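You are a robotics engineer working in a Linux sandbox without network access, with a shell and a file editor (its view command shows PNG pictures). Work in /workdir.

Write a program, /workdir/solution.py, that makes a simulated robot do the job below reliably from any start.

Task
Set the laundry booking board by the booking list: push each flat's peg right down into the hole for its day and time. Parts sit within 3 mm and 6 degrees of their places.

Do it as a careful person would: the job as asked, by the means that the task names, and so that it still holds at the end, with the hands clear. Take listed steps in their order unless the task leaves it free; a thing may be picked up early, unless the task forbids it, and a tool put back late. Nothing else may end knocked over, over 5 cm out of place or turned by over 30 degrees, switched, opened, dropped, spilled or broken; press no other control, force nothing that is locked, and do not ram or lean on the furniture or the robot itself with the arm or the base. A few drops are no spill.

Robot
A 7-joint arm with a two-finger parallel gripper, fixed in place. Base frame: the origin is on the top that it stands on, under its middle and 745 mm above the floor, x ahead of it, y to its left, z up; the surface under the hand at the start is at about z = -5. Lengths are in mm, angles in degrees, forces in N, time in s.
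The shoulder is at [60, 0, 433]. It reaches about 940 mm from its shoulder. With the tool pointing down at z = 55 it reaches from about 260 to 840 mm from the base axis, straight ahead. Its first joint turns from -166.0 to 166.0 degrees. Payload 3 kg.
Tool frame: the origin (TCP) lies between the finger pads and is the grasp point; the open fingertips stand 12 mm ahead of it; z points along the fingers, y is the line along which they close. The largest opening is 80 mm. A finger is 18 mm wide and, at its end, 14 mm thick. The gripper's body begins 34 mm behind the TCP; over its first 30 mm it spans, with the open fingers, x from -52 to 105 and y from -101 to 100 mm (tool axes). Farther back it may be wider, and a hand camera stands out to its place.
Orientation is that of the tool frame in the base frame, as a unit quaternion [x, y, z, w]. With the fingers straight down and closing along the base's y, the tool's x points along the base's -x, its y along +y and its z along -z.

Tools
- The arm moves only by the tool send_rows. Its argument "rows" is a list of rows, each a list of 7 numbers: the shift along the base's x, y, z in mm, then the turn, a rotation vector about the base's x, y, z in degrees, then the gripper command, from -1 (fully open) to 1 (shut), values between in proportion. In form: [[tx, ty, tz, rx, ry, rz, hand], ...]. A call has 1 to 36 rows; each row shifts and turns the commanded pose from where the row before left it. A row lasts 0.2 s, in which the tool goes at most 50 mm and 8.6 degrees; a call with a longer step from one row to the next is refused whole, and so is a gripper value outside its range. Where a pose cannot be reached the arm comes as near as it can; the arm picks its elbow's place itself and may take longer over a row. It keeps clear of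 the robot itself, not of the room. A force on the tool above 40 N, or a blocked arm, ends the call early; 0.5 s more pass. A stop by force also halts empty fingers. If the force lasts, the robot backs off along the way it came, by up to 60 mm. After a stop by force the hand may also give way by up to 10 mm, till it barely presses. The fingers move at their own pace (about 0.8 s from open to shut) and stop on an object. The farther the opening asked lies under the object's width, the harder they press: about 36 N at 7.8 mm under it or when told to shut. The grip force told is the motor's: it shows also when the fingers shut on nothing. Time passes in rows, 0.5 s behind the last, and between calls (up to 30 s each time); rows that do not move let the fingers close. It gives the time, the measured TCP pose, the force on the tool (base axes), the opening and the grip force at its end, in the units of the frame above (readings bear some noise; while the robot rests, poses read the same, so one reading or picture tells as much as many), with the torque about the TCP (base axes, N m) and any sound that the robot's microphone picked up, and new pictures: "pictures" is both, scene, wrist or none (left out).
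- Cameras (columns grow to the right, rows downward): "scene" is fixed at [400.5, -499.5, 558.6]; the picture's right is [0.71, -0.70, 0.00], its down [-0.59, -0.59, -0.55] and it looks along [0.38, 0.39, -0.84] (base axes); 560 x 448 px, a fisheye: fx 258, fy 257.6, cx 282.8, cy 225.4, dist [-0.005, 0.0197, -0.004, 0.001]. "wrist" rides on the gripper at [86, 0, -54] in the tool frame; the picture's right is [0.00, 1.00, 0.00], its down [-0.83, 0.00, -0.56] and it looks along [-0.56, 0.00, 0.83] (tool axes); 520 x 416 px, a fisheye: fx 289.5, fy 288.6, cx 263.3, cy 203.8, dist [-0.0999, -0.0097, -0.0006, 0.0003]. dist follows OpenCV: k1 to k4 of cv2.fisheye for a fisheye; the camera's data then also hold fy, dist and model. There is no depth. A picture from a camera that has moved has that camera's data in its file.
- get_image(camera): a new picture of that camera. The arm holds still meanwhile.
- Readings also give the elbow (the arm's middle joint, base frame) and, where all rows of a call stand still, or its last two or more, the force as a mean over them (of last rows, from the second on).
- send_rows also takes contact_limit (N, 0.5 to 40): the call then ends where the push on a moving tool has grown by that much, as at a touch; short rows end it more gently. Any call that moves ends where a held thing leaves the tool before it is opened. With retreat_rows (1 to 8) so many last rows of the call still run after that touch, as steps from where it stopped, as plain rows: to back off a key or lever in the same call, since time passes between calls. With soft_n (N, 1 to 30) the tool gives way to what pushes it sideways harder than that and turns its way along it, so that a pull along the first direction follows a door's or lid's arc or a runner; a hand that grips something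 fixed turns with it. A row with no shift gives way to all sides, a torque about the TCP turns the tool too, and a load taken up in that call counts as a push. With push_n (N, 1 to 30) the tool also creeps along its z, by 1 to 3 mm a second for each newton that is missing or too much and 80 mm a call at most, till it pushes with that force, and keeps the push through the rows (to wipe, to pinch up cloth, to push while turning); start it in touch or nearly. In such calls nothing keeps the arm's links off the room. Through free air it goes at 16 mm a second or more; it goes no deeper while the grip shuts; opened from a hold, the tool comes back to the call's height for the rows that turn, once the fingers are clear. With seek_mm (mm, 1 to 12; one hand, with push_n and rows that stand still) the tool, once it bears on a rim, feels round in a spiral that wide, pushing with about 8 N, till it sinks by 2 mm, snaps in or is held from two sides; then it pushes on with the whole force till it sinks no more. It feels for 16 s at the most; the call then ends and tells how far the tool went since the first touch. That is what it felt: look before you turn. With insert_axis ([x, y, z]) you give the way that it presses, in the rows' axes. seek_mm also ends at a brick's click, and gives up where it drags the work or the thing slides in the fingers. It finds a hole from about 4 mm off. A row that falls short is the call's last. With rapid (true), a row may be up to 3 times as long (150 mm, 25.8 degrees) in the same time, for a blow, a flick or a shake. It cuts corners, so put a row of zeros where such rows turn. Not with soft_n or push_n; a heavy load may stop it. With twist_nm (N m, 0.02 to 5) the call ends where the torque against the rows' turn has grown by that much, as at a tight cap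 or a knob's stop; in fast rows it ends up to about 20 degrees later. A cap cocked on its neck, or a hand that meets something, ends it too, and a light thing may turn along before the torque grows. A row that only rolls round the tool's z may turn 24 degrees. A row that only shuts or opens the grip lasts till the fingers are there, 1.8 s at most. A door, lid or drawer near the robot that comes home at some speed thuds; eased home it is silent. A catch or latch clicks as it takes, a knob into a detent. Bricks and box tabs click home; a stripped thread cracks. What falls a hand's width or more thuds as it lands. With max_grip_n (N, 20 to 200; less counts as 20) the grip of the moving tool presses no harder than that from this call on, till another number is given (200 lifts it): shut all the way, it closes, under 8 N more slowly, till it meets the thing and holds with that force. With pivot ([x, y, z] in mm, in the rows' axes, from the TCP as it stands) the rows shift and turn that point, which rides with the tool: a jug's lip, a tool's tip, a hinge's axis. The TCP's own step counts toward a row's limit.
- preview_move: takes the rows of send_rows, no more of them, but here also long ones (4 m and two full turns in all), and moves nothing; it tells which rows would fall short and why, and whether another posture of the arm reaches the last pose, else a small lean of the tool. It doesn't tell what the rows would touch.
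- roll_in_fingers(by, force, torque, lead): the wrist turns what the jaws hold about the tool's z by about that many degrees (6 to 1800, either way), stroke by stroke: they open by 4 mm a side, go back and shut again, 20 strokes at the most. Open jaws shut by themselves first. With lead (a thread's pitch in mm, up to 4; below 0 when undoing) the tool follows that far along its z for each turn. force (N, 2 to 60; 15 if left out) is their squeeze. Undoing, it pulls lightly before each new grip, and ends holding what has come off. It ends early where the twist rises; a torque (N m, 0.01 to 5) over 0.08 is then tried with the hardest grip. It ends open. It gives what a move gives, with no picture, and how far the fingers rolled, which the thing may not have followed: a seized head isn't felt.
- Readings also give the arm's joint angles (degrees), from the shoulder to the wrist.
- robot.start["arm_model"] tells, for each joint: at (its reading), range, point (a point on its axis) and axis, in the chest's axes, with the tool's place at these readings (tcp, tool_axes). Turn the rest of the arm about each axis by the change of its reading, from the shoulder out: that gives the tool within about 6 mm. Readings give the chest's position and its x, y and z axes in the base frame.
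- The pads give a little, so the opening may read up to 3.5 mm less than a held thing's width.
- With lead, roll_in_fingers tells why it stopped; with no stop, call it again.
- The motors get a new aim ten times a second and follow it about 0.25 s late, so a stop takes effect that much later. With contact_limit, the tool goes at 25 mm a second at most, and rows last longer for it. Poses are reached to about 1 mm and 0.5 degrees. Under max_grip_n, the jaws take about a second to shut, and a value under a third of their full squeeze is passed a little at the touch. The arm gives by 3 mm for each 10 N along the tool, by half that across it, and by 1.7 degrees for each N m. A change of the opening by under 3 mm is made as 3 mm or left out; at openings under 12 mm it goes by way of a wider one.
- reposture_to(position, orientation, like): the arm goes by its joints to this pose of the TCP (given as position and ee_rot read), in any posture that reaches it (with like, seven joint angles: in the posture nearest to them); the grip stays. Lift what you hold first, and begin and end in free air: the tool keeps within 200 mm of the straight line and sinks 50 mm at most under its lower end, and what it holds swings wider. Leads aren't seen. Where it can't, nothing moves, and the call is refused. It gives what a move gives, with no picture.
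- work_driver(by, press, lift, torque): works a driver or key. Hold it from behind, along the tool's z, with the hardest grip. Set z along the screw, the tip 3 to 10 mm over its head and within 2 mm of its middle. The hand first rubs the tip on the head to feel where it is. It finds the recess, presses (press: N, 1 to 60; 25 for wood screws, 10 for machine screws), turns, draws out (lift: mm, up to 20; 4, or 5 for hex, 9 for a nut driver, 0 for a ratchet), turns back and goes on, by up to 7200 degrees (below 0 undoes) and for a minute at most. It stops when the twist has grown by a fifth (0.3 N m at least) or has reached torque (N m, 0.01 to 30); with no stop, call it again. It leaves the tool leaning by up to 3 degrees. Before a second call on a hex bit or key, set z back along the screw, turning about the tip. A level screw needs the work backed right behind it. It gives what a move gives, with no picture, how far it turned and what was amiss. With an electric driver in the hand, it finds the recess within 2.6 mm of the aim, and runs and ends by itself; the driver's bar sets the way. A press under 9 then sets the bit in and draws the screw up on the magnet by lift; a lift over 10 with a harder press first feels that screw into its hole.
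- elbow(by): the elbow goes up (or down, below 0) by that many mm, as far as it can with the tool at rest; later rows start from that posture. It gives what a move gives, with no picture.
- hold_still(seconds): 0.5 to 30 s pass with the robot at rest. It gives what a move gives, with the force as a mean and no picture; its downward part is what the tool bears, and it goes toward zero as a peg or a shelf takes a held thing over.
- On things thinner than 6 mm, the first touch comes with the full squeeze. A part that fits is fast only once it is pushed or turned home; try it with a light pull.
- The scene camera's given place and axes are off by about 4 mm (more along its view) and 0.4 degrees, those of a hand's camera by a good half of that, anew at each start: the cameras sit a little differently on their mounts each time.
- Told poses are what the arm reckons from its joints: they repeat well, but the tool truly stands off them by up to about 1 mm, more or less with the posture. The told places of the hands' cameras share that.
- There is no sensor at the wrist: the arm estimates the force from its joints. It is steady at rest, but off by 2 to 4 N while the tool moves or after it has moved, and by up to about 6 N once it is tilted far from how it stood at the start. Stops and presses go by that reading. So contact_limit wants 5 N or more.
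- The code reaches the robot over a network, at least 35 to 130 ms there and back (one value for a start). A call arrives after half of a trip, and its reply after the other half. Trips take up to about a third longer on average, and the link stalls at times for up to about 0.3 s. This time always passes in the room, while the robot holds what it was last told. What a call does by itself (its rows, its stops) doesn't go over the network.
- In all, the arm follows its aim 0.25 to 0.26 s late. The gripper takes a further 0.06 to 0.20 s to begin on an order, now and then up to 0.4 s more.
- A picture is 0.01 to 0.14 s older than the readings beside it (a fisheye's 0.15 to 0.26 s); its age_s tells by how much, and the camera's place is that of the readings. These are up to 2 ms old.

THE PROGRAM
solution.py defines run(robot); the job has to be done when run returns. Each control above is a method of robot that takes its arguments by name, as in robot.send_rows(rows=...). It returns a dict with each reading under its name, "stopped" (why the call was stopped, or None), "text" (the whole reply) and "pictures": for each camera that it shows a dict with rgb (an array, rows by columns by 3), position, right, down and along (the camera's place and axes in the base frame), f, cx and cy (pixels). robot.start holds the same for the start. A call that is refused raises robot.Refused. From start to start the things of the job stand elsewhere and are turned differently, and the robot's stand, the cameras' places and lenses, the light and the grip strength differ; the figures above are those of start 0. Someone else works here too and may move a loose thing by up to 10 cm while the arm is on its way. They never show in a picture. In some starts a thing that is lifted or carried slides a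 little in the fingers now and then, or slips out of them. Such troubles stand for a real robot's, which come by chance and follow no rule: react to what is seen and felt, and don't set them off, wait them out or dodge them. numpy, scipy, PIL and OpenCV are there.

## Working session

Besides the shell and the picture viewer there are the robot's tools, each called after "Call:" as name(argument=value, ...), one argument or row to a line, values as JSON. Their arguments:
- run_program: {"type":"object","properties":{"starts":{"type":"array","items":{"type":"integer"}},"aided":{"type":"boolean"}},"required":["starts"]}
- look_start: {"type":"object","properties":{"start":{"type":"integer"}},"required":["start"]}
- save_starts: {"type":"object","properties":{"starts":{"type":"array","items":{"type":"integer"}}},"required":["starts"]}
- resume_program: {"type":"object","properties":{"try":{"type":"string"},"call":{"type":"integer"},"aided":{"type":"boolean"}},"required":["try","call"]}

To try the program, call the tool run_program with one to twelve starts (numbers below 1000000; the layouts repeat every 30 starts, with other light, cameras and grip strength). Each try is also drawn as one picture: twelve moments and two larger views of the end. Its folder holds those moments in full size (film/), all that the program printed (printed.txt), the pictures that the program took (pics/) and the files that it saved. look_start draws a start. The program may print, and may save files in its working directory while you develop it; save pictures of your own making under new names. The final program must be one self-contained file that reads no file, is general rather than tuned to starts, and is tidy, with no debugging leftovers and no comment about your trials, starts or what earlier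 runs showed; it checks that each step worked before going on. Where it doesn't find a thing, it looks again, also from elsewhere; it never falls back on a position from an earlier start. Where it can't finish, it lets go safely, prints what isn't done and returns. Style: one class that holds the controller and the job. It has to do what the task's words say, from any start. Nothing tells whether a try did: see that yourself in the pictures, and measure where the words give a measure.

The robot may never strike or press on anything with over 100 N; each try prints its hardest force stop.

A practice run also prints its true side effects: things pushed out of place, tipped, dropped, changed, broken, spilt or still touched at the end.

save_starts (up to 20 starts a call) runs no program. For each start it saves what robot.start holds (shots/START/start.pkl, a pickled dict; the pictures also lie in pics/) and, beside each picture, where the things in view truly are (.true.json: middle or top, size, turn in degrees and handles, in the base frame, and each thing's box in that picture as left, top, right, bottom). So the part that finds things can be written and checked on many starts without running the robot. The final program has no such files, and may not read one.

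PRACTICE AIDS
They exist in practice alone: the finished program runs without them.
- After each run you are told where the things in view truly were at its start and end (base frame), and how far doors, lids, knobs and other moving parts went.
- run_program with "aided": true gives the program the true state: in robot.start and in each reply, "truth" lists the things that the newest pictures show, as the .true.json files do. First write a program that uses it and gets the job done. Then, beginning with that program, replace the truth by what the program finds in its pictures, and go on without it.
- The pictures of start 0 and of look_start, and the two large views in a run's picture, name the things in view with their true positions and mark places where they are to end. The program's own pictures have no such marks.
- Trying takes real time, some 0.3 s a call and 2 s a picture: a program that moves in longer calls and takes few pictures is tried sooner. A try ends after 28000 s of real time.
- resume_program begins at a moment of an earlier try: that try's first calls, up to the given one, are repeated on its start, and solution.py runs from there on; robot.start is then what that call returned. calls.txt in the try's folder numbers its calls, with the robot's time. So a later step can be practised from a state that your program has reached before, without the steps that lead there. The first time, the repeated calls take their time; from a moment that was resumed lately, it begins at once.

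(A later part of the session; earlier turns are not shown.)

```bash
cd /workdir && cat src/30_class.py src/40_motion.py
```

```text
class BookingJob:
    """The robot's controller, what it knows of the table, and the job."""

    def __init__(self, robot):
        self.robot, self.state = robot, robot.start
        self.random = np.random.default_rng(0)
        self.fingers = -1.0
        self.load = None            # the peg in the fingers, in the tool's frame
        self.grasp = None           # how and where it was taken
        self.in_doubt = True        # whether something on the table is not where it was thought to be
        self.mount = np.linalg.inv(self.pose) @ camera_pose(self.state["pictures"]["wrist"])  # the hand camera on the tool
        self.grey = None
        self.table_z = -2.5
        self.unknown = LIST_SIZE[2] + 10  # the height up to which things may stand that are not known yet
        self.board = self.list = self.map = self.off_table = None
        self.blocks, self.pegs, self.holes, self.views = [], {}, {}, []
        self.surveys = 0
        self.failures = dict.fromkeys(FLATS, 0)

    # ------------------------------------------------------------------------------------------ what is in the way

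    @property
    def boxes(self):
        return ([] if self.board is None else [(self.board, BOARD_SIZE)]) + [(block, BLOCK_SIZE) for block in self.blocks]

    @property
    def solids(self):
        return [box_faces(pose, size) for pose, size in self.boxes] + ([] if self.list is None else [list_faces(self.list)])

    def distances(self, points, ignore=()):
        """How far each point is from the table and from everything known on it."""
        gap = np.minimum(points[:, 2] - self.table_z - self.unknown, stand_distance(points))
        if self.list is not None:
            gap = np.minimum(gap, list_distance(points, self.list))
        low = np.flatnonzero(points[:, 2] < self.table_z + 150)
        for pose, size in self.boxes:
            gap[low] = np.minimum(gap[low], box_distance(points[low], pose, size))
        for flat, peg in self.pegs.items():
            if flat not in ignore:
                near = low[np.abs(points[low, :2] - peg.place[:2]).max(1) < 110]
                gap[near] = np.minimum(gap[near], peg_distance(points[near], peg))
        return gap

    def beyond_table(self, points):
        """How far points lie outside (above 0) or inside the part of the table that has been seen."""
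        if self.map is None:
            return np.zeros(len(points))
        x, y, _ = to_local(self.map, points).T
        step = MAP_X[1] - MAP_X[0]
        return self.off_table[np.clip((y - MAP_Y[0]) / step + 0.5, 0, len(MAP_Y) - 1).astype(int),
                              np.clip((x - MAP_X[0]) / step + 0.5, 0, len(MAP_X) - 1).astype(int)]

    def unseen_distance(self, points):
        """The distance to the space beyond the work table, where there may be things that were not looked at."""
        return np.maximum(points[:, 2] - self.table_z - 300, 130 - self.beyond_table(points))

    def ground(self, points):
        """The height over the table of what a peg would rest on at each point; below 0 where none can be."""
        points = points * [1, 1, 0] + self.table_z * UP
        height = sum(size[2] * (box_distance(points, pose, size) < 0) for pose, size in self.boxes)
        barred = (list_distance(points, self.list) < 0) | (stand_distance(points + 88 * UP) < 0) | (self.beyond_table(points) > 30)
        return np.where(barred, -1, height)

    def hand_gap(self, poses, opening, load=None, part=slice(None)):
        """The hand's least distance from anything at each pose and opening, a peg in its fingers included."""
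        poses, shut = np.reshape(poses, (-1, 4, 4)), hand_points(0)[part]
        shape = shut + np.reshape(opening, (-1, 1, 1)) * (hand_points(1)[part] - shut)
        if load is not None:
            shape = np.vstack([shape[0], peg_points(load)])
        points = (shape @ poses[:, :3, :3].transpose(0, 2, 1) + poses[:, None, :3, 3]).reshape(-1, 3)
        return np.minimum(self.distances(points), self.unseen_distance(points)).reshape(len(poses), -1).min(1)

    def arm_gap(self, joints):
        links = link_poses(joints)
        frames = links[:, ARM_BALLS[:, 0].astype(int)]
        centres = (frames[..., :3, :3] @ ARM_BALLS[:, 1:4, None])[..., 0] + frames[..., :3, 3]
        gap = self.distances(centres.reshape(-1, 3)).reshape(len(links), -1)
        wrist = centres[:, -WRIST_BALLS:]
        unseen = self.unseen_distance(wrist.reshape(-1, 3)).reshape(len(links), -1)
        upper_arm = unit(links[:, 2, :3, 3] - SHOULDER)[:, None]
        along = np.clip(((wrist - SHOULDER) * upper_arm).sum(-1, keepdims=True), 0, 316)
        own = np.linalg.norm(wrist - SHOULDER - along * upper_arm, axis=-1) - 62
        gap[:, -WRIST_BALLS:] = np.minimum.reduce([gap[:, -WRIST_BALLS:], unseen, own])
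        return (gap - ARM_BALLS[:, 4]).min(1)

    # ------------------------------------------------------------------------------------------ planning moves

    def best_posture(self, pose, descent=0.0):
        """The easiest posture at a pose from which the tool can go straight down that far: (cost, joints)."""
        options = postures_for(pose)
        if not len(options):
            return None
        room = np.minimum(options - JOINT_RANGE[:, 0], JOINT_RANGE[:, 1] - options).min(1)
        gap = self.arm_gap(options)
        elbow = link_poses(options)[:, 3, 2, 3]
        travel = np.abs(options - self.joints)
        cost = (0.06 * travel.max(1) + 0.02 * travel.sum(1) + 0.10 * np.abs(options[:, 2]) + 0.03 * np.abs(options[:, 4])
                + 0.08 * (elbow.max() - elbow) + 0.6 * np.maximum(15 - room, 0) + 0.3 * np.maximum(35 - gap, 0))
        order = [i for i in np.argsort(cost) if gap[i] > ARM_MARGIN]
        for i in order[:24:3]:
            if self.can_descend(options[i], pose, descent):
                return cost[i], options[i]
        return None

    def can_descend(self, joints, pose, descent):
        steps = int(np.ceil(descent / 20))
        for k in range(steps):
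            after = nearest_posture(shifted(pose, -UP * descent * (k + 1) / steps), joints)
            if after is None or np.abs(after - joints).max() > 14:
                return False
            joints = after
        room = np.minimum(joints - JOINT_RANGE[:, 0], JOINT_RANGE[:, 1] - joints).min()
        return room > 2 and self.arm_gap(joints)[0] > ARM_MARGIN

    def ranked(self, options, most=40):
        """Of options with a cost, a pose and a descent, those that the arm reaches, with their joints, best first."""
        found = []
        for option in sorted(options, key=lambda o: o.cost):
            if len(found) >= most or (len(found) > 2 and option.cost > min(o.cost for o in found)):
                break
            posture = self.best_posture(option.pose, option.descent)
            if posture is not None:
                found.append(SimpleNamespace(**{**vars(option), "cost": option.cost + posture[0], "joints": posture[1]}))
        return sorted(found, key=lambda o: o.cost)

    def posture_gap(self, joints):
        poses = link_poses(joints)[:, -1]
        return np.minimum(self.hand_gap(poses, self.opening, self.load), self.arm_gap(joints))

    def way_is_free(self, start, end, margins):
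        """Whether the joints can go straight between two postures; the margin may be smaller at the ends."""
        coarse = link_poses(np.linspace(start, end, 9))[:, -1, :3, 3]
        length = np.linalg.norm(np.diff(coarse, axis=0), axis=1).sum() + 2 * np.abs(end - start)[4:].max()
        count = int(length / 12) + 3
        run = np.linspace(0, length, count)
        needed = np.minimum.reduce([np.full(count, WAY_MARGIN), margins[0] - 1 + 0.1 * run, margins[1] - 1 + 0.1 * run[::-1]])
        joints = np.linspace(start, end, count)
        return all((self.posture_gap(joints[k::4]) >= needed[k::4]).all() for k in range(min(4, count)))

    def raised(self, joints, by):
        """A posture with the tool that much higher, drawn in toward the shoulder as far as it has to be."""
        pose = tool_pose(joints)
        inward = unit((SHOULDER - pose[:3, 3]) * [1, 1, 0])
        for pull in (0, 30, -40, 70, 130):
            after = nearest_posture(shifted(pose, by * UP + pull * inward), joints)
            if after is not None and np.abs(after - joints).max() < 25 + 0.25 * by:
                return after
        return None

    def route(self, goal):
        """Postures that lead to the goal clear of everything and as low as may be, or None."""
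        start = self.joints
        lifts = (0, 35, 90, 180, 300)
        ups = [[joints if by == 0 else self.raised(joints, by) for by in lifts] for joints in (start, goal)]
        gaps, checked = {}, {}

        def gap(joints):
            if joints.tobytes() not in gaps:
                gaps[joints.tobytes()] = self.posture_gap(joints)[0]
            return gaps[joints.tobytes()]

        def free(a, b):
            key = a.tobytes() + b.tobytes()
            if key not in checked:
                ends = [min(gap(j), WAY_MARGIN) if j is start or j is goal else WAY_MARGIN for j in (a, b)]
                checked[key] = a is b or self.way_is_free(a, b, ends)
            return checked[key]

        def detours(a, b, count):
            """Postures about half way: first on the tool's straight line, then drawn at random."""
            middle = (a + b) / 2
            line = (tool_pose(a)[:3, 3] + tool_pose(b)[:3, 3]) / 2
            outward = unit((line - SHOULDER) * [1, 1, 0])
            for by in (0 * UP, 40 * UP, 100 * outward, 120 * UP):
                yield nearest_posture(make_pose(line + by, tool_pose(middle)[:3, :3]), middle)
            for _ in range(count):
                yield np.clip(middle + self.random.normal(0, 22, 7) - [0, 20, 0, 0, 0, 0, 0],
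                              JOINT_RANGE[:, 0] + 5, JOINT_RANGE[:, 1] - 5)

        pairs = sorted(itertools.product(range(len(lifts)), repeat=2), key=lambda p: (max(p), sum(p)))
        for count in (0, 12):
            for i, k in pairs:
                a, b = ups[0][i], ups[1][k]
                if a is None or b is None or not free(start, a) or not free(b, goal):
                    continue
                ends = ([a] if i else []), ([b] if k else []) + [goal]
                if free(a, b):
                    return ends[0] + ends[1]
                for via in detours(a, b, count) if i == k or count else ():
                    if via is not None and gap(via) > WAY_MARGIN and free(a, via) and free(via, b):
                        return ends[0] + [via] + ends[1]
        return None

    # ------------------------------------------------------------------------------------------ moving

    @property
    def pose(self):
        return make_pose(self.state["position"], Rotation.from_quat(self.state["ee_rot"]).as_matrix())

    @property
    def joints(self):
        return np.array(self.state["joint angles"], float)

    @property
    def opening(self):
        return float(self.state["width"])

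    def swing_to(self, goal):
        """Goes by the joints, in legs short enough to stay near the tool's straight line."""
        start = self.joints
        path = link_poses(np.linspace(start, goal, 15))[:, -1, :3, 3]
        stray = np.linalg.norm(path - np.linspace(path[0], path[-1], 15), axis=1).max()
        if stray > 130 or path[:, 2].min() < min(path[0, 2], path[-1, 2]) - 30:
            return self.swing_to((start + goal) / 2) and self.swing_to(goal)
        pose = tool_pose(goal)
        try:
            self.state = self.robot.reposture_to(position=pose[:3, 3].tolist(), like=goal.tolist(),
                                                 orientation=Rotation.from_matrix(pose[:3, :3]).as_quat().tolist())
        except self.robot.Refused:
            return False
        return not self.state["stopped"] and np.linalg.norm(self.pose[:3, 3] - pose[:3, 3]) < 6

    def go_to_best(self, options):
        """Goes to the first of the ranked options to which there is a way, and returns it."""
        for option in options[:5]:
            load = self.load
            way = self.route(option.joints)
            if way is not None and all(self.swing_to(joints) for joints in way):
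                return option
            if load is not None and not self.holds_something():
                break
        return None

    def glide(self, legs, **options):
        """Takes the tool along straight legs, each a pose and a speed. Returns whether it got there unhindered."""
        rows, start = [], self.pose
        for pose, speed in legs:
            shift = pose[:3, 3] - start[:3, 3]
            turn = Rotation.from_matrix(pose[:3, :3] @ start[:3, :3].T).as_rotvec(degrees=True)
            count = int(max(np.ceil(np.linalg.norm(shift) / (0.2 * speed)), np.ceil(np.linalg.norm(turn) / 5), 1))
            rows += [[float(v) for v in (*shift / count, *turn / count, self.fingers)]] * count
            start = pose
        for first in range(0, len(rows), 36):
            self.state = self.robot.send_rows(rows=rows[first:first + 36], **options)
            if self.state["stopped"]:
                return False
        return np.linalg.norm(self.pose[:3, 3] - start[:3, 3]) < 3

    def rise(self, by=HOVER):
        return self.glide([(shifted(self.pose, min(by, 12) * UP), 30), (shifted(self.pose, by * UP), 110)])

    def set_opening(self, opening):
        self.fingers = float(np.clip(1 - opening / 40.0, -1, 1))
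        self.state = self.robot.send_rows(rows=[[0, 0, 0, 0, 0, 0, self.fingers]])

    def holds_something(self):
        return self.state["grip_force"] > 5 and self.opening > 9

    def look_at(self, target, distance, tilt=CAMERA_DOWN_TILT, yaw=None, weight=0.25):
        """Pictures a point from about that far, as near to the tilt and the yaw asked as the arm gets."""
        options = []
        for turn, swing, extra in itertools.product(range(0, 360, 20), (0, -15, 15, -30, 30, 45), (0, 70, 160)):
            axes = tool_axes(turn + (yaw or 0), tilt + swing)
            pose = make_pose(target - axes @ (CAMERA_AT + (distance + extra) * CAMERA_RAY), axes)
            cost = 0.5 * abs(swing) + 0.2 * extra + (0 if yaw is None else weight * abs(wrapped(turn)))
            options.append(SimpleNamespace(pose=pose, cost=cost, descent=0.0))
        gaps = self.hand_gap([o.pose for o in options], self.opening, self.load)
        if self.go_to_best(self.ranked([o for o, gap in zip(options, gaps) if gap > 2 * WAY_MARGIN])) is None:
            return None
        return self.picture()
```

```bash
cd /workdir && cat src/50_see.py
```

```text
    # ------------------------------------------------------------------------------------------ seeing

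    def picture(self):
        picture = self.robot.get_image(camera="wrist")["pictures"]["wrist"]
        view = make_view(picture, self.pose, self.opening, self.mount)
        return view if self.grey is None else add_materials(view, self.grey)

    def look_over(self, spots, distance):
        """Pictures of points of the table, given in the board's frame."""
        views = (self.look_at(to_world(self.board, [x, y, 0]), distance) for x, y in spots)
        return [view for view in views if view is not None]

    def find_board(self, views=()):
        """Finds the board roughly, looking about until a picture from above bears it out."""
        guesses = sorted((spot_board(view, self.table_z) for view in views), key=lambda guess: -guess[0])
        targets = [pose[:3, 3] for _, pose in guesses] or [self.board[:3, 3]]
        targets += [480 * heading(angle) for angle in (0, 50, 100, -50, -100)]
        for target in targets:
            for _ in range(3):
                view = self.look_at(target * [1, 1, 0] + (self.table_z + BOARD_SIZE[2]) * UP, 430)
                value, pose = (0, None) if view is None else spot_board(view, self.table_z)
                if value < 0.3:
                    break
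                above, target = np.linalg.norm((pose[:3, 3] - target)[:2]) < 120, pose[:3, 3]
                board, _, count = fit_board([view], pose, self.mount, 12)
                if above and count + len(self.seated()) >= 18 and count >= 8:
                    self.board = board
                    return view
        raise RuntimeError("the board was not found")

    def find_list(self):
        """Finds the list, and returns the picture that shows it."""
        face_on = bearing(self.board[:3, 0]) - 90
        for x, distance, tilt in ((0, 390, -15), (0, 470, 0), (120, 400, -15), (-120, 400, -15)):
            view = self.look_at(to_world(self.board, [x, 225, 130]), distance, tilt, face_on, weight=1)
            pose = None if view is None else spot_list(view, self.board)
            if pose is not None:
                self.list = pose
                return view
        raise RuntimeError("the list was not found")

    def calibrate(self, views):
        """Measures the board, the table's height and the camera's seat on the holes. Returns the close pictures."""
        yaw, close = bearing(self.board[:3, 0]), []
        for distance in (220, 260):
            for tilt, turn in ((0, -90), (45, 90), (0, 90), (45, -90)):
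                close.append(self.look_at(to_world(self.board, [20, -15, BOARD_SIZE[2]]), distance, tilt, yaw + turn))
            close = [view for view in close if view is not None]
            for reach in (12, 6, 3):
                self.board, self.mount, count = fit_board(views + close, self.board, self.mount, reach, whole=True)
                for view in views + close:
                    view.pose = view.tool @ self.mount
            self.list[2, 3] = self.table_z = self.board[2, 3]
            if count > 70:
                return close
        raise RuntimeError("the board's holes could not be measured")

    def read_list(self, view, board_views):
        """Reads each flat's day and time, as the board's headings that its words look like."""
        total, yaw = np.zeros((len(FLATS), len(DAYS) + len(TIMES))), bearing(self.board[:3, 0])
        for x, distance in ((-90, 300), (90, 300), (0, 350), (0, 260), (None, None)):
            shapes, pose = headings(board_views, self.board), None if view is None else fit_list(view, self.list)
            if shapes is not None and pose is not None:
                self.list = pose
                total += list_matches(view, pose, shapes)
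                days, times = total[:, :len(DAYS)], total[:, len(DAYS):]
                holes = days.argmax(1) * len(TIMES) + times.argmax(1)
                lead = min(np.diff(np.sort(part, 1)[:, -2:]).min() for part in (days, times))
                if lead > 0.1 and min(days.max(1).min(), times.max(1).min()) > 0.6 and len(set(holes)) == len(FLATS):
                    self.holes = dict(zip(FLATS, holes))
                    return
            if x is not None:
                again = self.look_at(to_world(self.board, [x - 40, 20, BOARD_SIZE[2]]), distance - 60)
                board_views = board_views + ([] if again is None else [again])
                view = self.look_at(to_world(list_face(self.list), [x, 135, 0]), distance, -15, yaw - 90, weight=1)
        raise RuntimeError("the list could not be read")

    def map_table(self, views):
        """Maps the table near the job's things, as the distance to its edge."""
        points, step = plane_points(self.board, MAP_X, MAP_Y).reshape(-1, 3), MAP_X[1] - MAP_X[0]
        maps, _ = overhead(views, self.board, MAP_X, MAP_Y, self.solids, [TABLE, FLATS.index("white")])
        near = np.min([box_distance(points, pose, size) for pose, size in self.boxes + [(self.list, LIST_SIZE)]], 0)
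        near = near.reshape(maps[0].shape)
        table = np.uint8(((maps.sum(0) > 0.5) & (near < 330)) | (near < 40))
        table = cv2.morphologyEx(table, cv2.MORPH_CLOSE, cv2.getStructuringElement(cv2.MORPH_ELLIPSE, (17, 17)))
        parts = cv2.connectedComponents(table)[1]
        table = np.uint8(parts == parts.flat[near.argmin()])
        self.map = self.board
        self.off_table = step * (cv2.distanceTransform(1 - table, cv2.DIST_L2, 5) - cv2.distanceTransform(table, cv2.DIST_L2, 5))

    def hole_at(self, place):
        """The number of the board's hole over which a place lies, or None."""
        offsets = np.linalg.norm((to_world(self.board, HOLES) - place)[:, :2], axis=1)
        return offsets.argmin() if offsets.min() < 8 else None

    def peg_in_hole(self, views, hole, number):
        """A peg that is right down in a hole of the board; that the hole does not show speaks for it."""
        peg = make_peg(to_world(self.board, HOLES[hole] + HEAD_HALF * UP), UP)
        peg = fit_peg(views, peg, number, self.solids, IN_HOLE, (2, 1.5))
        peg.evidence += -40 if any(hole in spot_holes(view, self.board, 3)[0] for view in views) else 20
        return peg

    def refit(self, views, peg, number, reaches):
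        """A peg that rests as it is known to, brought onto the pictures."""
        hole = self.hole_at(peg.place)
        if hole is not None and peg.axis[2] > 0.99 and peg.place[2] < self.table_z + BOARD_SIZE[2] + 2 * HEAD_HALF:
            return self.peg_in_hole(views, hole, number)
        return fit_peg(views, peg, number, self.solids, freedom_of(peg), reaches)

    def resting_peg(self, views, spot, offset, number):
        """The best of the ways in which a peg may rest at a spot, a lying one's head that far off it."""
        solids, ground, hole = self.solids, max(self.ground(spot[None])[0], 0), self.hole_at(spot)
        foot = spot * [1, 1, 0] + (self.table_z + ground) * UP

        def best(pegs, freedom, reaches):
            pegs = [fit_peg(views, peg, number, solids, freedom, reaches) for peg in pegs]
            for peg in pegs:
                sunk = -self.distances(peg_points(peg)[:24], FLATS).min()
                peg.evidence -= 5 * max(sunk - 2, 0)
            return max(pegs, key=lambda peg: peg.evidence)

        ways = [(HEAD_HALF + STEM_LENGTH, UP), (HEAD_HALF, -UP)] + ([(HEAD_HALF, UP)] if ground == BLOCK_SIZE[2] else [])
        standing = best([make_peg(foot + height * UP, axis) for height, axis in ways], STANDING, (6, 4, 2, 2))
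        lying = best([make_peg(foot + HEAD_RADIUS * UP + offset * heading(yaw), heading(yaw))
                      for yaw in range(0, 360, 30)], LYING, (5, 3))
        pegs = [standing, best([lying], LYING, (3, 2, 2))] + ([] if hole is None else [self.peg_in_hole(views, hole, number)])
        found = max(pegs, key=lambda peg: peg.evidence)
        if len(views) < 2 or found.evidence > 50:
            return found
        leaning = best([make_peg(foot + 25 * UP + (0.8 * offset - 5) * heading(yaw), UP + 1.2 * heading(yaw))
                        for yaw in range(0, 360, 45)], LOOSE, (6, 3))
        loose = best([leaning, found], LOOSE, (3, 2, 2, 2))
        tilted = min(angle_between(loose.axis, UP), angle_between(loose.axis, -UP), abs(angle_between(loose.axis, UP) - 90)) > 12
        return loose if tilted and loose.evidence > found.evidence + 7 else found

    def find_pegs(self, views):
        """Finds the pegs in the pictures, and tells them apart by their colours."""
        xs, ys, solids = np.arange(MAP_X[0], MAP_X[-1], 2.5)[60:-60], np.arange(MAP_Y[0], MAP_Y[-1], 2.5)[80:-80], self.solids
        grounds = self.ground(plane_points(self.board, xs, ys).reshape(-1, 3)).reshape(len(ys), len(xs))
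        pool = [self.refit(views_of(views, peg.place), peg, FLATS.index(flat), (3, 2, 2)) for flat, peg in self.pegs.items()]
        tries = 0
        for _, spot, offset in peg_marks(views, self.board, xs, ys, solids, grounds):
            sure = [peg for peg in pool if peg.evidence > 38]
            if tries >= 30 or sum(not any(overlap(peg, other) for other in sure[:k]) for k, peg in enumerate(sure)) >= len(FLATS):
                break
            if not any(peg_distance(spot + np.outer([10, 20, 30], UP), peg).min() < 4 for peg in sure):
                pool.append(self.resting_peg(views_of(views, spot + 20 * UP), spot, offset, ANY_HEAD))
                tries += 1
        distinct = []
        for peg in sorted(pool, key=lambda peg: -peg.evidence):
            if peg.evidence > 8 and not any(overlap(peg, other) for other in distinct):
                distinct.append(peg)
        worth = np.array([min(peg.evidence, 45) + 12 * np.log(head_shares(views_of(views, peg.place), peg, solids) + 0.01)
                          for peg in distinct]).reshape(-1, len(FLATS))
        self.pegs = {}
        for row, number in zip(*linear_sum_assignment(np.maximum(worth, 0), maximize=True)):
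            if worth[row, number] > 10:
                peg, showing = distinct[row], views_of(views, distinct[row].place)
                self.pegs[FLATS[number]] = max(self.refit(showing, peg, number, (3, 2, 2)),
                                               self.resting_peg(showing, peg.place, 0, number), key=lambda peg: peg.evidence)

    def survey(self, thorough=False):
        """Looks over the table, from other places each time, and finds everything on it anew."""
        spots = np.array(SURVEY + (FAR_SURVEY if thorough else []), float)
        if self.surveys:
            spots += self.random.uniform(-45, 45, spots.shape)
        self.surveys += 1
        if to_local(self.board, self.pose[:3, 3])[0] > 0:
            spots = spots * [-1, 1]
        self.views = self.look_over(spots, 320 if thorough else 370) + self.look_over([(30, -20)], 370)
        board, _, count = fit_board(views_of(self.views, self.board[:3, 3]), self.board, self.mount, 5)
        if count < 14 or np.abs(to_local(board, to_world(self.board, HOLES)) - HOLES).max() > 2:
            seated = self.seated()
            self.views += [self.find_board()] + self.look_over([(-40, -20), (100, -20)], 260)
            for reach in (6, 3):
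                self.board = fit_board(self.views[-3:], self.board, self.mount, reach)[0]
            self.pegs.update({flat: make_peg(self.seat(flat), UP) for flat in seated})
        if sum(len(spot_discs(view, self.list, 4)[0]) for view in self.views) < 10:
            self.find_list()
        self.blocks = spot_blocks(self.views, self.board, self.solids[:1] + self.solids[-1:])
        self.unknown = 0.0
        self.map_table(self.views)
        self.find_pegs(self.views)

    def confirm(self, flat, view):
        """Finds a peg again in a close picture, at or near its known place; one that is not there is forgotten."""
        number, known = FLATS.index(flat), self.pegs.pop(flat)
        views = [view] + (views_of(self.views, known.place, 3) if freedom_of(known) == LOOSE else [])
        peg = self.refit(views, known, number, (5, 3, 2, 1.5))
        if peg.quality < 0.62:
            peg = max(peg, self.resting_peg(views, known.place, 0, number),
                      key=lambda peg: peg.evidence - 8 * (peg.axis @ known.axis < 0.9))
        shares = head_shares([view], peg, self.solids)
        if peg.evidence < 10 or shares[number] < 0.2 * shares.max():
            self.in_doubt = True
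            return False
        self.pegs[flat] = peg
        return True

    def check_load(self, flat, freedom):
        """Measures how the peg sits in the fingers. Returns the picture with the peg blanked out; None if it is gone."""
        if not self.holds_something():
            self.load, self.in_doubt = None, True
            return None
        view, load, number = self.picture(), self.load, FLATS.index(flat)
        own = SimpleNamespace(**{**vars(view), "pose": self.mount, "mask": np.ones_like(view.mask)})
        best = fit_peg([own], load, number, [], freedom, (2.5, 1.5, 1, 1))
        if best.quality < 0.5 or abs(best.place[0] - load.place[0]) > 2.5:
            best.evidence += 4 if best.quality < 0.5 else -4
            for turn, dx, dz in itertools.product((0, -18, 18), (0, -5, 5), (0, -5, 5)):
                guess = make_peg(load.place + [dx, 0, dz], Rotation.from_euler("y", turn, degrees=True).apply(load.axis))
                peg = fit_peg([own], guess, number, [], SLIPPED, (4, 3, 2, 1.2, 1, 1))
                best = peg if peg.evidence > best.evidence + 1 else best
        if best.quality > 0.4 and is_square(load):
            self.load = best
        hull = cv2.convexHull(np.int32(pixels(own, peg_points(self.load))))
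        view.mask = cv2.erode(cv2.fillConvexPoly(view.mask, hull, 0), np.ones((5, 5), np.uint8))
        return view
```

```bash
cd /workdir && cat src/60_job.py dev_tail.py
```

```text
    # ------------------------------------------------------------------------------------------ picking

    def seat(self, flat):
        """Where the middle of a flat's peg's head is when it is right down in its hole."""
        return to_world(self.board, HOLES[self.holes[flat]] + HEAD_HALF * UP)

    def seated(self):
        return [flat for flat, peg in self.pegs.items() if np.linalg.norm(peg.place - self.seat(flat)) < 4 and peg.axis[2] > 0.99]

    def approach_gap(self, grips, openings):
        """The least room that the open hand has on its way down to each of these grasps."""
        grips, openings = np.array(grips), np.array(openings)
        gaps = self.hand_gap(grips, openings, part=slice(-len(HAND_BODY)))
        for height in (0, 10, 24):
            free = gaps > 0
            if free.any():
                gaps[free] = np.minimum(gaps[free], self.hand_gap([shifted(g, height * UP) for g in grips[free]], openings[free]))
        return gaps

    def plan_pick(self, flat):
        """The grasps of a peg that the room about it and the arm allow, best first."""
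        peg, found = self.pegs[flat], []
        grasps = sorted(square_grasps(peg) + (skew_grasps(peg) if abs(peg.axis[2]) < 0.2 else []), key=lambda grasp: grasp.cost)
        for first in range(0, len(grasps), 60):
            group, options, spares = grasps[first:first + 60], [], np.array([14, 9, 6])
            if found and found[0].cost < group[0].cost + 30:
                break
            gaps = np.array([self.approach_gap([g.grip for g in group], [g.width + spare for g in group]) for spare in spares])
            for grasp, gap, spare in zip(group, gaps.max(0), spares[gaps.argmax(0)]):
                if gap > 1.2:
                    cost = grasp.cost + 60 / gap + 160 / gap ** 3 + 6 * self.failures[flat] * self.random.random()
                    options.append(SimpleNamespace(**{**vars(grasp), "cost": cost}, gap=gap, opening=grasp.width + spare,
                                                   pose=shifted(grasp.grip, HOVER * UP), descent=HOVER))
            found = sorted(found + self.ranked(options), key=lambda option: option.cost)
        return found

    def pick(self, flat):
        """Takes a peg and lifts it. Returns whether it is in the fingers."""
        if self.pegs[flat].axis[2] < 0.97 or self.failures[flat]:
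            view = self.look_at(self.pegs[flat].place, 210)
            if view is not None and not self.confirm(flat, view):
                return False
        planned, grasp = self.pegs[flat], self.go_to_best(self.plan_pick(flat))
        if grasp is None:
            return False
        self.set_opening(grasp.opening)
        view = self.picture()
        in_view = in_sight(view, peg_points(planned), self.solids).mean() > 0.45 or planned.axis[2] > 0.97
        if in_view and not self.confirm(flat, view):
            return False
        peg = self.pegs[flat]
        turn = flat_pose(0, 0, 0, 0 if abs(peg.axis[2]) > 0.97 else bearing(peg.axis) - bearing(planned.axis))
        grip = shifted(turn @ shifted(grasp.grip, -planned.place), peg.place)
        if angle_between(peg.axis, planned.axis) > 12 or np.linalg.norm(peg.place - planned.place) > 12 \
                or self.approach_gap([grip], [grasp.opening])[0] < min(grasp.gap - 1, 2):
            return False
        self.glide([(shifted(grip, (HOVER - 6) * UP), 50)])
        if self.glide([(shifted(grip, 8 * UP), 25), (grip, 15)], contact_limit=TOUCH):
            self.set_opening(0)
            if self.holds_something() and (not is_square(grasp.load) or abs(self.opening - grasp.width) < 4.5):
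                self.load, self.grasp = grasp.load, grasp
                del self.pegs[flat]
                self.rise()
                return self.check_load(flat, GRASPED) is not None
            self.set_opening(grasp.opening)
        self.rise(max(grip[2, 3] + HOVER - self.pose[2, 3], 1))
        self.in_doubt = True
        return False

    # ------------------------------------------------------------------------------------------ setting down

    def free_spots(self, count=10):
        """Spots of bare table within easy reach, the nearest and roomiest first, each with a cost."""
        points = plane_points(self.map, MAP_X[::5], MAP_Y[::5]).reshape(-1, 3) * [1, 1, 0] + self.table_z * UP
        room = np.minimum(self.distances(points + 140 * UP) - 45, -self.beyond_table(points) - 45)
        for pose, size in self.boxes + [(self.list, LIST_SIZE)]:
            room = np.minimum(room, box_distance(points, pose, size))
        for peg in self.pegs.values():
            room = np.minimum(room, np.linalg.norm((points - peg.place)[:, :2], axis=1) - 25)
        room = np.minimum(room, stand_distance(points + 88 * UP))
        reach = np.linalg.norm((points - SHOULDER)[:, :2], axis=1)
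        cost = (0.04 * np.linalg.norm((points - self.pose[:3, 3])[:, :2], axis=1) + 0.4 * np.maximum(100 - room, 0)
                + 0.12 * np.maximum(np.abs(reach - 470) - 70, 0) + 0.1 * np.maximum(170 + self.beyond_table(points), 0))
        spots = []
        for k in np.argsort(cost):
            if room[k] > 50 and all(np.linalg.norm(points[k] - spot) > 70 for spot, _ in spots):
                spots.append((points[k], cost[k]))
            if len(spots) == count:
                break
        return spots

    def plan_rest(self):
        """Where and how the held peg can be set on the table so that it is easy to take again, best first."""
        opening, spots = self.opening + 12, self.free_spots()
        for way in ways_down(self.load, opening):
            options = []
            for (spot, cost), yaw in itertools.product(spots, range(0, 360, 20)):
                grip = shifted(rest_pose(self.load, yaw, way.lean), spot)
                options.append(SimpleNamespace(grip=grip, yaw=yaw, spot=spot, lean=way.lean, cost=cost,
                                               pose=shifted(grip, 40 * UP), descent=40.0))
            raised = [shifted(option.grip, 6 * UP) for option in options]
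            options = [option for option, gap in zip(options, self.hand_gap(raised, opening)) if gap > 7.4]
            options = [option for option in self.ranked(options) if self.easy_to_take(carried(option.grip, self.load))]
            if options:
                return options
        return []

    def easy_to_take(self, peg):
        if abs(peg.axis[2]) > 0.7:
            return True
        for yaw, tilt in ((bearing(-peg.axis), 51), (bearing(peg.axis), -32)):
            grip = make_pose(peg.place + 9 * UP, tool_axes(yaw, tilt))
            if self.hand_gap([grip], 44)[0] > 4 and self.best_posture(shifted(grip, HOVER * UP), HOVER) is not None:
                return True
        return False

    def set_down(self, flat):
        """Sets the held peg on bare table, as near to upright as the grasp allows, and finds it there."""
        for _ in range(3):
            rest = self.go_to_best(self.plan_rest())
            if self.check_load(flat, CARRIED) is None:
                return
            if rest is not None and any(way.lean == rest.lean for way in ways_down(self.load, self.opening + 12)):
                break
        else:
            raise RuntimeError(f"no place was found to set the {flat} peg down")
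        grip = shifted(rest_pose(self.load, rest.yaw, rest.lean), rest.spot)
        self.glide([(shifted(grip, 30 * UP), 50)])
        self.glide([(shifted(grip, 4 * UP), 25), (shifted(grip, -0.6 * UP), 6)], contact_limit=TOUCH)
        self.let_go(flat, 12)

    def let_go(self, flat, by):
        """Opens the fingers, takes the hand off the peg, and looks whether the peg has stayed."""
        peg = carried(self.pose, self.load)
        self.set_opening(max(self.opening, self.grasp.width) + by)
        self.load = None
        self.rise()
        ground, upright = self.table_z + max(self.ground(peg.place[None])[0], 0), abs(peg.axis[2]) > 0.7
        if upright:
            height = HEAD_HALF if peg.axis[2] < 0 or self.hole_at(peg.place) is not None else HEAD_HALF + STEM_LENGTH
            self.pegs[flat] = make_peg([*peg.place[:2], ground + height], peg.axis * UP)
        else:
            self.pegs[flat] = make_peg([*peg.place[:2], ground + HEAD_RADIUS], peg.axis * [1, 1, 0])
        self.confirm(flat, self.picture())

    def leave_safely(self):
        """Puts a peg that is still held back where it was taken, and takes the hand up."""
        if self.load is not None and self.holds_something():
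            self.go_to_best([self.grasp])
            self.glide([(shifted(self.pose, (self.grasp.grip[2, 3] - self.pose[2, 3]) * UP), 20)], contact_limit=TOUCH)
            self.set_opening(self.opening + 9)
        self.rise(max(self.table_z + 130 - self.pose[2, 3], 1))

    # ------------------------------------------------------------------------------------------ pushing in

    def plan_insertion(self, flat):
        hole, options = self.seat(flat) - HEAD_HALF * UP, []
        for yaw in range(0, 360, 10):
            grip = shifted(rest_pose(self.load, yaw, 0), hole - STEM_LENGTH * UP)
            camera = to_local(self.board, to_world(grip, [55, 0, 0]))
            in_view = (np.linalg.norm((HOLES - camera)[:, :2], axis=1) < 80).sum()
            gap = self.hand_gap([shifted(grip, 5 * UP)], self.opening + 9)[0], self.hand_gap([grip], self.opening + 9)[0]
            if gap[1] > 0.5 and gap[0] > 2.5:
                options.append(SimpleNamespace(yaw=yaw, cost=40 / gap[0] + 12 / (1 + in_view),
                                               pose=shifted(grip, (HOVER + 2) * UP), descent=HOVER + 2))
        return self.ranked(options)

    def depth(self):
        """How far the held peg's stem reaches under the board's top."""
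        return self.board[2, 3] + BOARD_SIZE[2] + HEAD_HALF + STEM_LENGTH - carried(self.pose, self.load).place[2]

    def push_home(self):
        """Presses the held peg down, feeling for the hole if it bears on the rim. Returns whether it went in."""
        for _ in range(4):
            before = self.depth()
            feel = {"seek_mm": 5} if before < 4 else {}
            self.state = self.robot.send_rows(rows=[[0, 0, 0, 0, 0, 0, self.fingers]] * 8, push_n=PUSH,
                                              insert_axis=[0, 0, -1], **feel)
            if not self.holds_something() or self.depth() < before + 1 or self.depth() > STEM_LENGTH:
                break
        return self.depth() > STEM_LENGTH / 2

    def insert(self, flat):
        """Pushes the held peg right down into its hole and lets go. Where that fails, the peg may still be held."""
        for _ in range(3):
            above = self.go_to_best(self.plan_insertion(flat)) if fits_hole(self.load) else None
            view = self.check_load(flat, CARRIED)
            if view is None or above is None or not fits_hole(self.load):
                return
            board, _, count = fit_board([view], self.board, self.mount, 5)
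            hole = to_world(board, HOLES[self.holes[flat]])
            if count < 2 or (in_sight(view, circle(hole, UP, 14, 12), []).all()
                             and self.holes[flat] not in spot_holes(view, board, 3)[0]):
                self.in_doubt = True
                return
            entry = shifted(rest_pose(self.load, above.yaw, 0), hole)
            self.glide([(shifted(entry, 24 * UP), 50)])
            self.glide([(shifted(entry, 2 * UP), 25), (shifted(entry, -5 * UP), 8),
                        (shifted(entry, (2 - STEM_LENGTH) * UP), 20)], contact_limit=TOUCH)
            if not self.holds_something() or (self.depth() > -4 and self.push_home()):
                self.let_go(flat, 9)
                return
            self.rise(self.depth() + 35)
        self.in_doubt = True

    # ------------------------------------------------------------------------------------------ the job

    def hole_is_free(self, flat):
        return all(np.linalg.norm((peg.place - self.seat(flat))[:2]) > 36 for other, peg in self.pegs.items() if other != flat)

    def next_flat(self):
        """The flat whose peg is to be moved next: one that can be taken and will not be in the way of another."""
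        waiting = [flat for flat in self.pegs if flat not in self.seated() and self.failures[flat] < MOST_FAILURES]
        fallen = [flat for flat in waiting if self.pegs[flat].axis[2] < 0.97]

        def lateness(flat):
            hinders = any(np.linalg.norm(self.pegs[other].place - self.seat(flat)) < 130 for other in fallen if other != flat)
            return (self.failures[flat] + 2 * (not self.hole_is_free(flat)) + 0.5 * hinders + 0.25 * (flat in fallen)
                    + 1e-4 * np.linalg.norm(self.pegs[flat].place - self.pose[:3, 3]))

        return next((flat for flat in sorted(waiting, key=lateness) if self.plan_pick(flat)), None)

    def bring_home(self, flat):
        """Turns a peg upright step by step and pushes it into its hole. Returns whether it is there."""
        for _ in range(5):
            if not self.pick(flat):
                return False
            ready = fits_hole(self.load)
            if ready and self.hole_is_free(flat):
                self.insert(flat)
            if self.load is not None:
                self.set_down(flat)
            if ready or self.in_doubt:
                break
        return flat in self.seated()

    def get_ready(self):
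        """Finds the board and the list, measures the board, and reads the list."""
        pictures = self.state["pictures"]
        views = [make_view(pictures["scene"]), make_view(pictures["wrist"], self.pose, self.opening, self.mount)]
        self.rise(max(370 - self.pose[2, 3], 1))
        overview = self.find_board(views)
        list_view = self.find_list()
        self.unknown = 70.0
        self.read_list(list_view, self.calibrate([overview, list_view]))
        self.grey = table_colour(overview, self.board)

    def set_board(self):
        """Moves pegs until a look over the whole table shows nothing more that can be done."""
        fruitless, just_looked = 0, False
        for _ in range(120):
            if self.in_doubt:
                self.survey(thorough=fruitless > 0)
                fruitless = 0 if len(self.pegs) == len(FLATS) else fruitless + 1
                self.in_doubt, just_looked = fruitless % 3 != 0, True
                continue
            flat = self.next_flat()
            if flat is None and just_looked:
                return
            self.in_doubt, just_looked = flat is None, False
            if flat is not None and not self.bring_home(flat):
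                self.failures[flat] += 1

    def run(self):
        try:
            self.get_ready()
            self.set_board()
        except (RuntimeError, self.robot.Refused) as trouble:
            print("Stopped:", trouble)
        self.leave_safely()
        left = [flat for flat in FLATS if flat not in self.seated()]
        print("Not done: these pegs are not in their holes: " + ", ".join(left) if left else "The board is set by the list.")


def run(robot):
    BookingJob(robot).run()


# ---- development logging
import pickle, time, traceback
np.set_printoptions(precision=1, suppress=True, linewidth=200)
LOG = []; LINES = []; _print = print
def note(*a): LINES.append(' '.join(map(str, a)))
def _brief(v):
    if isinstance(v, SimpleNamespace):
        if hasattr(v, 'rgb'): return 'view'
        if hasattr(v, 'axis'): return f"peg{v.place}{np.round(v.axis * 100).astype(int)}" + (f" q{v.quality:.2f} e{v.evidence:.0f} l{v.length:.0f}" if hasattr(v, 'quality') else '')
        return '{' + ' '.join(f"{k}={x:.1f}" for k, x in vars(v).items() if isinstance(x, (int, float, np.floating, np.integer))) + (f" tilt={np.degrees(np.arcsin(v.pose[2, 0])):.0f}" if hasattr(v, 'pose') else '') + '}'
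    if isinstance(v, list): return f"[{len(v)}: {_brief(v[0]) if v else ''}]"
    return str(v)
DEPTH = [0]; STACK = []
def _wrap(name, after=None, quiet=False):
    f = getattr(BookingJob, name)
    def g(self, *a, **k):
        STACK.append(name + (':' + a[0] if a and isinstance(a[0], str) else ''))
        t = time.process_time()
        try: r = f(self, *a, **k)
        finally: tag = STACK.pop()
        if not quiet: note(' ' * len(STACK) + f"{self.state.get('time_s', 0):.0f}s p{len(LOG)} {tag} -> {_brief(r)}", after(self, r, *a) if after else '', f"cpu{time.process_time() - t:.0f}")
        return r
    setattr(BookingJob, name, g)
def _pegs(self, r, *a):
    return ''.join(f"\n      {f} {_brief(p)} board{to_local(self.board, p.place)}" for f, p in self.pegs.items()) + f"\n      missing {[f for f in FLATS if f not in self.pegs]} blocks {[to_local(self.board, b[:3, 3]) for b in self.blocks]}"
for n in ('find_board', 'find_list', 'read_list', 'pick', 'bring_home'): _wrap(n)
for n in ('set_down', 'insert'): _wrap(n, quiet=True)
_wrap('push_home', lambda s, r: f'depth {s.depth():.1f}')
_gb = BookingJob.go_to_best
def _go(self, options):
    r = _gb(self, options)
    if r is None or hasattr(r, 'grip'): note(' ' * len(STACK) + 'go', len(options), _brief(r), f'hang {hang_of(r.load):.0f}' if hasattr(r, 'load') else '')
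    return r
BookingJob.go_to_best = _go
_wrap('let_go', quiet=True)
_wrap('calibrate', lambda s, r, *a: f"z {s.table_z:.1f} mount {s.mount[:3, 3]}")
_wrap('survey', _pegs)
_wrap('confirm', lambda s, r, f, v: _brief(s.pegs.get(f)))
_check = BookingJob.check_load
def _check_load(self, flat, freedom):
    b = self.load; r = _check(self, flat, freedom); h = hang_of; l = self.load
    note(' ' * len(STACK) + f"p{len(LOG)} load {b.place} {h(b):.1f} -> " + ('LOST' if l is None else f"{l.place} {h(l):.1f} q{getattr(l, 'quality', 0):.2f}") + f" w{self.opening:.1f}")
    return r
BookingJob.check_load = _check_load
_picture = BookingJob.picture
def _pic(self):
    v = _picture(self)
    LOG.append(dict(tag='/'.join(STACK[-2:]), pic=LAST['pictures']['wrist'], truth=LAST.get('truth'), pose=self.pose, q=self.joints, width=self.opening, mount=self.mount, grey=self.grey, load=self.load,
                    board=self.board, list=self.list, blocks=list(self.blocks), pegs=dict(self.pegs)))
    return v
BookingJob.picture = _pic
LAST = {}
CALLS = []
class _Robot:
    def __init__(self, robot):
        self._r = robot; self.start = robot.start; self.Refused = robot.Refused; self.q = robot.start['joint angles']; self.where = {}
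    def __getattr__(self, name):
        def call(**k):
            try: o = getattr(self._r, name)(**k)
            except self.Refused as e:
                CALLS.append((name, k, self.q, None)); note('  REFUSED', len(CALLS), name, np.array(self.q), np.array(k.get('like', 0)), e); raise
            if name == 'get_image':
                LAST.clear(); LAST.update(o); return o
            CALLS.append((name, k, self.q, o['joint angles'], o['position'], o['ft_force'], o['width'], o['time_s'], '/'.join(STACK[-2:])))
            if o.get('stopped') or o.get('sound'): note(' ' * len(STACK) + '  !', len(CALLS), name, {a: b for a, b in k.items() if a in ('push_n', 'seek_mm', 'contact_limit')}, str(o.get('stopped'))[:60], o.get('sound') or '', np.array(o['position']), np.array(o['ft_force']), o['width'])
            if 'like' in k and np.abs(np.array(k['like']) - o['joint angles']).max() > 2 and not o.get('stopped'): note('  OTHER POSTURE', len(CALLS), np.array(k['like']), np.array(o['joint angles']))
            if 'truth' in self.start and WATCH[0] <= len(LOG) <= WATCH[1]:
                for t in self._r.get_image(camera='scene')['truth']:
                    n, c = t['name'], np.array(t['centre'] + [t['yaw']])
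                    if not n.endswith('peg') and np.abs(c - self.where.get(n, c)).max() > 0: note('  MOVED', n, self.where[n], c, len(CALLS), name, np.array(self.q), np.array(o['joint angles']))
                    self.where[n] = c
            self.q = o['joint angles']
            return o
        return call
WATCH = (45, 76)
def run(robot):
    job = BookingJob(_Robot(robot))
    try: job.run()
    except Exception: print(traceback.format_exc())
    print('cpu', time.process_time(), 'pictures', len(LOG), 'failures', {f: n for f, n in job.failures.items() if n}, 'surveys', job.surveys)
    pickle.dump(LOG, open('log.pkl', 'wb')); pickle.dump(CALLS, open('calls.pkl', 'wb'))

    open('log.txt', 'w').write('\n'.join(LINES) + '\n')
```

```bash
cd /workdir && cat solution.py; ls runs; sed -n 176,270p runs/013_start40/calls.txt | cut -c1-200
```

```text
def run(robot):
    print(robot.start['joint angles'], [(t['centre'], t['yaw']) for t in robot.get_image(camera='scene')['truth'] if 'list' in t['name']])
002_start1
004_start0
005_start28
006_start28
007_start28
008_start28
009_start1
009_start4
010_start10
010_start16
010_start18
010_start20
010_start21
010_start22
010_start25
010_start26
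010_start27
010_start29
010_start3
010_start9
011_start1
012_start1
012_start18
012_start27
013_start33
013_start34
013_start40
013_start41
013_start46
013_start55
014_start40
015_start40
176 303.5 s send_rows
177 303.5 s get_image
178 306.6 s reposture_to
179 306.7 s get_image
180 309.3 s reposture_to
181 310.3 s send_rows
182 310.4 s get_image
183 311.3 s send_rows
184 314.2 s send_rows
185 315.4 s send_rows
186 316.8 s send_rows
187 316.8 s get_image
188 321.4 s reposture_to
189 321.5 s get_image
190 322.6 s send_rows
191 325.1 s send_rows
192 326.1 s send_rows
193 327.5 s send_rows
194 327.5 s get_image
195 329.8 s reposture_to
196 331.1 s send_rows
197 331.1 s get_image
198 332.0 s send_rows
199 335.0 s send_rows
200 336.2 s send_rows
201 337.5 s send_rows
202 337.6 s get_image
203 339.1 s reposture_to
204 341.3 s reposture_to
205 342.2 s reposture_to
206 342.3 s get_image
207 343.5 s send_rows
208 346.9 s send_rows
209 349.0 s send_rows
210 351.2 s send_rows
211 352.6 s send_rows
212 353.9 s send_rows
213 354.0 s get_image
214 357.1 s reposture_to
215 357.2 s get_image
216 361.4 s reposture_to
217 364.4 s reposture_to
218 365.3 s send_rows
219 365.4 s get_image
220 366.3 s send_rows
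221 369.2 s send_rows
222 370.4 s send_rows
223 371.8 s send_rows
224 371.8 s get_image
225 378.9 s reposture_to
226 378.9 s get_image
227 380.0 s send_rows
228 382.6 s send_rows
229 383.5 s send_rows
230 384.9 s send_rows
231 384.9 s get_image
232 387.9 s reposture_to
233 388.0 s get_image
234 390.8 s reposture_to
235 391.9 s send_rows
236 392.0 s get_image
237 392.9 s send_rows
238 395.9 s send_rows
239 397.0 s send_rows
240 398.4 s send_rows
241 398.4 s get_image
242 403.1 s reposture_to
243 403.2 s get_image
244 404.1 s send_rows
245 406.7 s send_rows
246 407.6 s send_rows
247 409.0 s send_rows
248 409.1 s get_image
249 411.4 s reposture_to
250 412.6 s send_rows
251 412.7 s get_image
252 413.6 s send_rows
253 416.5 s send_rows
254 417.7 s send_rows
255 419.1 s send_rows
256 419.1 s get_image
257 421.2 s reposture_to
258 422.7 s reposture_to
259 422.8 s get_image
260 423.8 s send_rows
261 427.2 s send_rows
262 429.4 s send_rows
263 430.8 s send_rows
264 432.1 s send_rows
265 432.2 s get_image
266 435.0 s reposture_to
267 435.1 s get_image
268 437.4 s reposture_to
269 437.5 s get_image
270 439.7 s reposture_to
```

Call:
resume_program(
  try="013_start40",
  call=214,
  aided=true,
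)

```text
start 40: the program ran to its end; ended at 357 s after 1 calls; force stops 0; side effects: none; picture: runs/016_start40/film.png
truly, at the start (base frame, mm): booking board middle [523.0, 240.0, 11.0], turned 135.0 degrees; red booking peg middle [772.0, -141.0, 16.0], turned 46.0 degrees; yellow booking peg middle [350.0, 503.0, 24.0], turned 134.0 degrees; blue booking peg middle [687.0, 84.0, 16.0], turned 121.0 degrees; green booking peg middle [758.0, -53.0, 16.0], turned -71.0 degrees; white booking peg middle [235.0, 481.0, 24.0], turned 134.0 degrees; orange booking peg middle [285.0, 337.0, 16.0], turned -152.0 degrees; black booking peg middle [906.0, -6.0, 16.0], turned 173.0 degrees; pink booking peg middle [283.0, 527.0, 24.0], turned 134.0 degrees; purple booking peg middle [303.0, 458.0, 24.0], turned 134.0 degrees; brown booking peg middle [689.0, 28.0, 24.0], turned 135.0 degrees; booking list middle [392.0, 16.0, 128.0], turned 137.0 degrees; beige peg block middle [281.0, 481.0, 10.0], turned 134.0 degrees; brown peg block middle [735.0, 28.0, 10.0], turned 135.0 degrees
truly, at the end (base frame, mm): booking board middle [523.0, 240.0, 11.0], turned 135.0 degrees; red booking peg middle [772.0, -141.0, 16.0], turned 46.0 degrees; yellow booking peg middle [577.0, 142.0, 26.0], turned 54.0 degrees; blue booking peg middle [453.0, 343.0, 26.0], turned 147.0 degrees; green booking peg middle [621.0, 250.0, 26.0], turned -36.0 degrees; white booking peg middle [382.0, 336.0, 26.0], turned 84.0 degrees; orange booking peg middle [551.0, 245.0, 26.0], turned 178.0 degrees; black booking peg middle [447.0, 271.0, 26.0], turned 16.0 degrees; pink booking peg middle [458.0, 412.0, 26.0], turned 125.0 degrees; purple booking peg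 middle [616.0, 180.0, 26.0], turned 89.0 degrees; brown booking peg middle [480.0, 239.0, 26.0], turned 145.0 degrees; brown peg block middle [735.0, 28.0, 10.0], turned 135.0 degrees; booking list middle [386.0, 17.0, 128.0], turned 135.0 degrees
[-3.8, 44.3, -7.2, 113.2, -5.2, -1.9, -162.8] [([386.0, 17.0, 128.0], 135.0)]
```

Call:
resume_program(
  try="013_start40",
  call=194,
  aided=true,
)

```text
start 40: the program ran to its end; ended at 328 s after 1 calls; force stops 0; side effects: none; picture: runs/017_start40/film.png
truly, at the start (base frame, mm): booking board middle [523.0, 240.0, 11.0], turned 135.0 degrees; red booking peg middle [772.0, -141.0, 16.0], turned 46.0 degrees; yellow booking peg middle [350.0, 503.0, 24.0], turned 134.0 degrees; blue booking peg middle [687.0, 84.0, 16.0], turned 121.0 degrees; green booking peg middle [758.0, -53.0, 16.0], turned -71.0 degrees; white booking peg middle [235.0, 481.0, 24.0], turned 134.0 degrees; orange booking peg middle [285.0, 337.0, 16.0], turned -152.0 degrees; black booking peg middle [906.0, -6.0, 16.0], turned 173.0 degrees; pink booking peg middle [283.0, 527.0, 24.0], turned 134.0 degrees; purple booking peg middle [303.0, 458.0, 24.0], turned 134.0 degrees; brown booking peg middle [689.0, 28.0, 24.0], turned 135.0 degrees; booking list middle [392.0, 16.0, 128.0], turned 137.0 degrees; beige peg block middle [281.0, 481.0, 10.0], turned 134.0 degrees; brown peg block middle [735.0, 28.0, 10.0], turned 135.0 degrees
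truly, at the end (base frame, mm): booking board middle [523.0, 240.0, 11.0], turned 135.0 degrees; red booking peg middle [772.0, -141.0, 16.0], turned 46.0 degrees; yellow booking peg middle [577.0, 142.0, 26.0], turned 54.0 degrees; blue booking peg middle [453.0, 343.0, 26.0], turned 147.0 degrees; green booking peg middle [621.0, 250.0, 26.0], turned -36.0 degrees; white booking peg middle [382.0, 336.0, 26.0], turned 84.0 degrees; orange booking peg middle [551.0, 245.0, 26.0], turned 178.0 degrees; black booking peg middle [672.0, -206.0, 16.0], turned -44.0 degrees; pink booking peg middle [458.0, 412.0, 26.0], turned 125.0 degrees; purple booking peg middle [616.0, 180.0, 26.0], turned 89.0 degrees; brown booking peg middle [480.0, 239.0, 26.0], turned 145.0 degrees; brown peg block middle [735.0, 28.0, 10.0], turned 135.0 degrees; booking list middle [386.0, 17.0, 128.0], turned 135.0 degrees
[-31.9, 62.6, 6.6, 73.8, 25.6, 70.8, -142.0] [([386.0, 17.0, 128.0], 135.0)]
```

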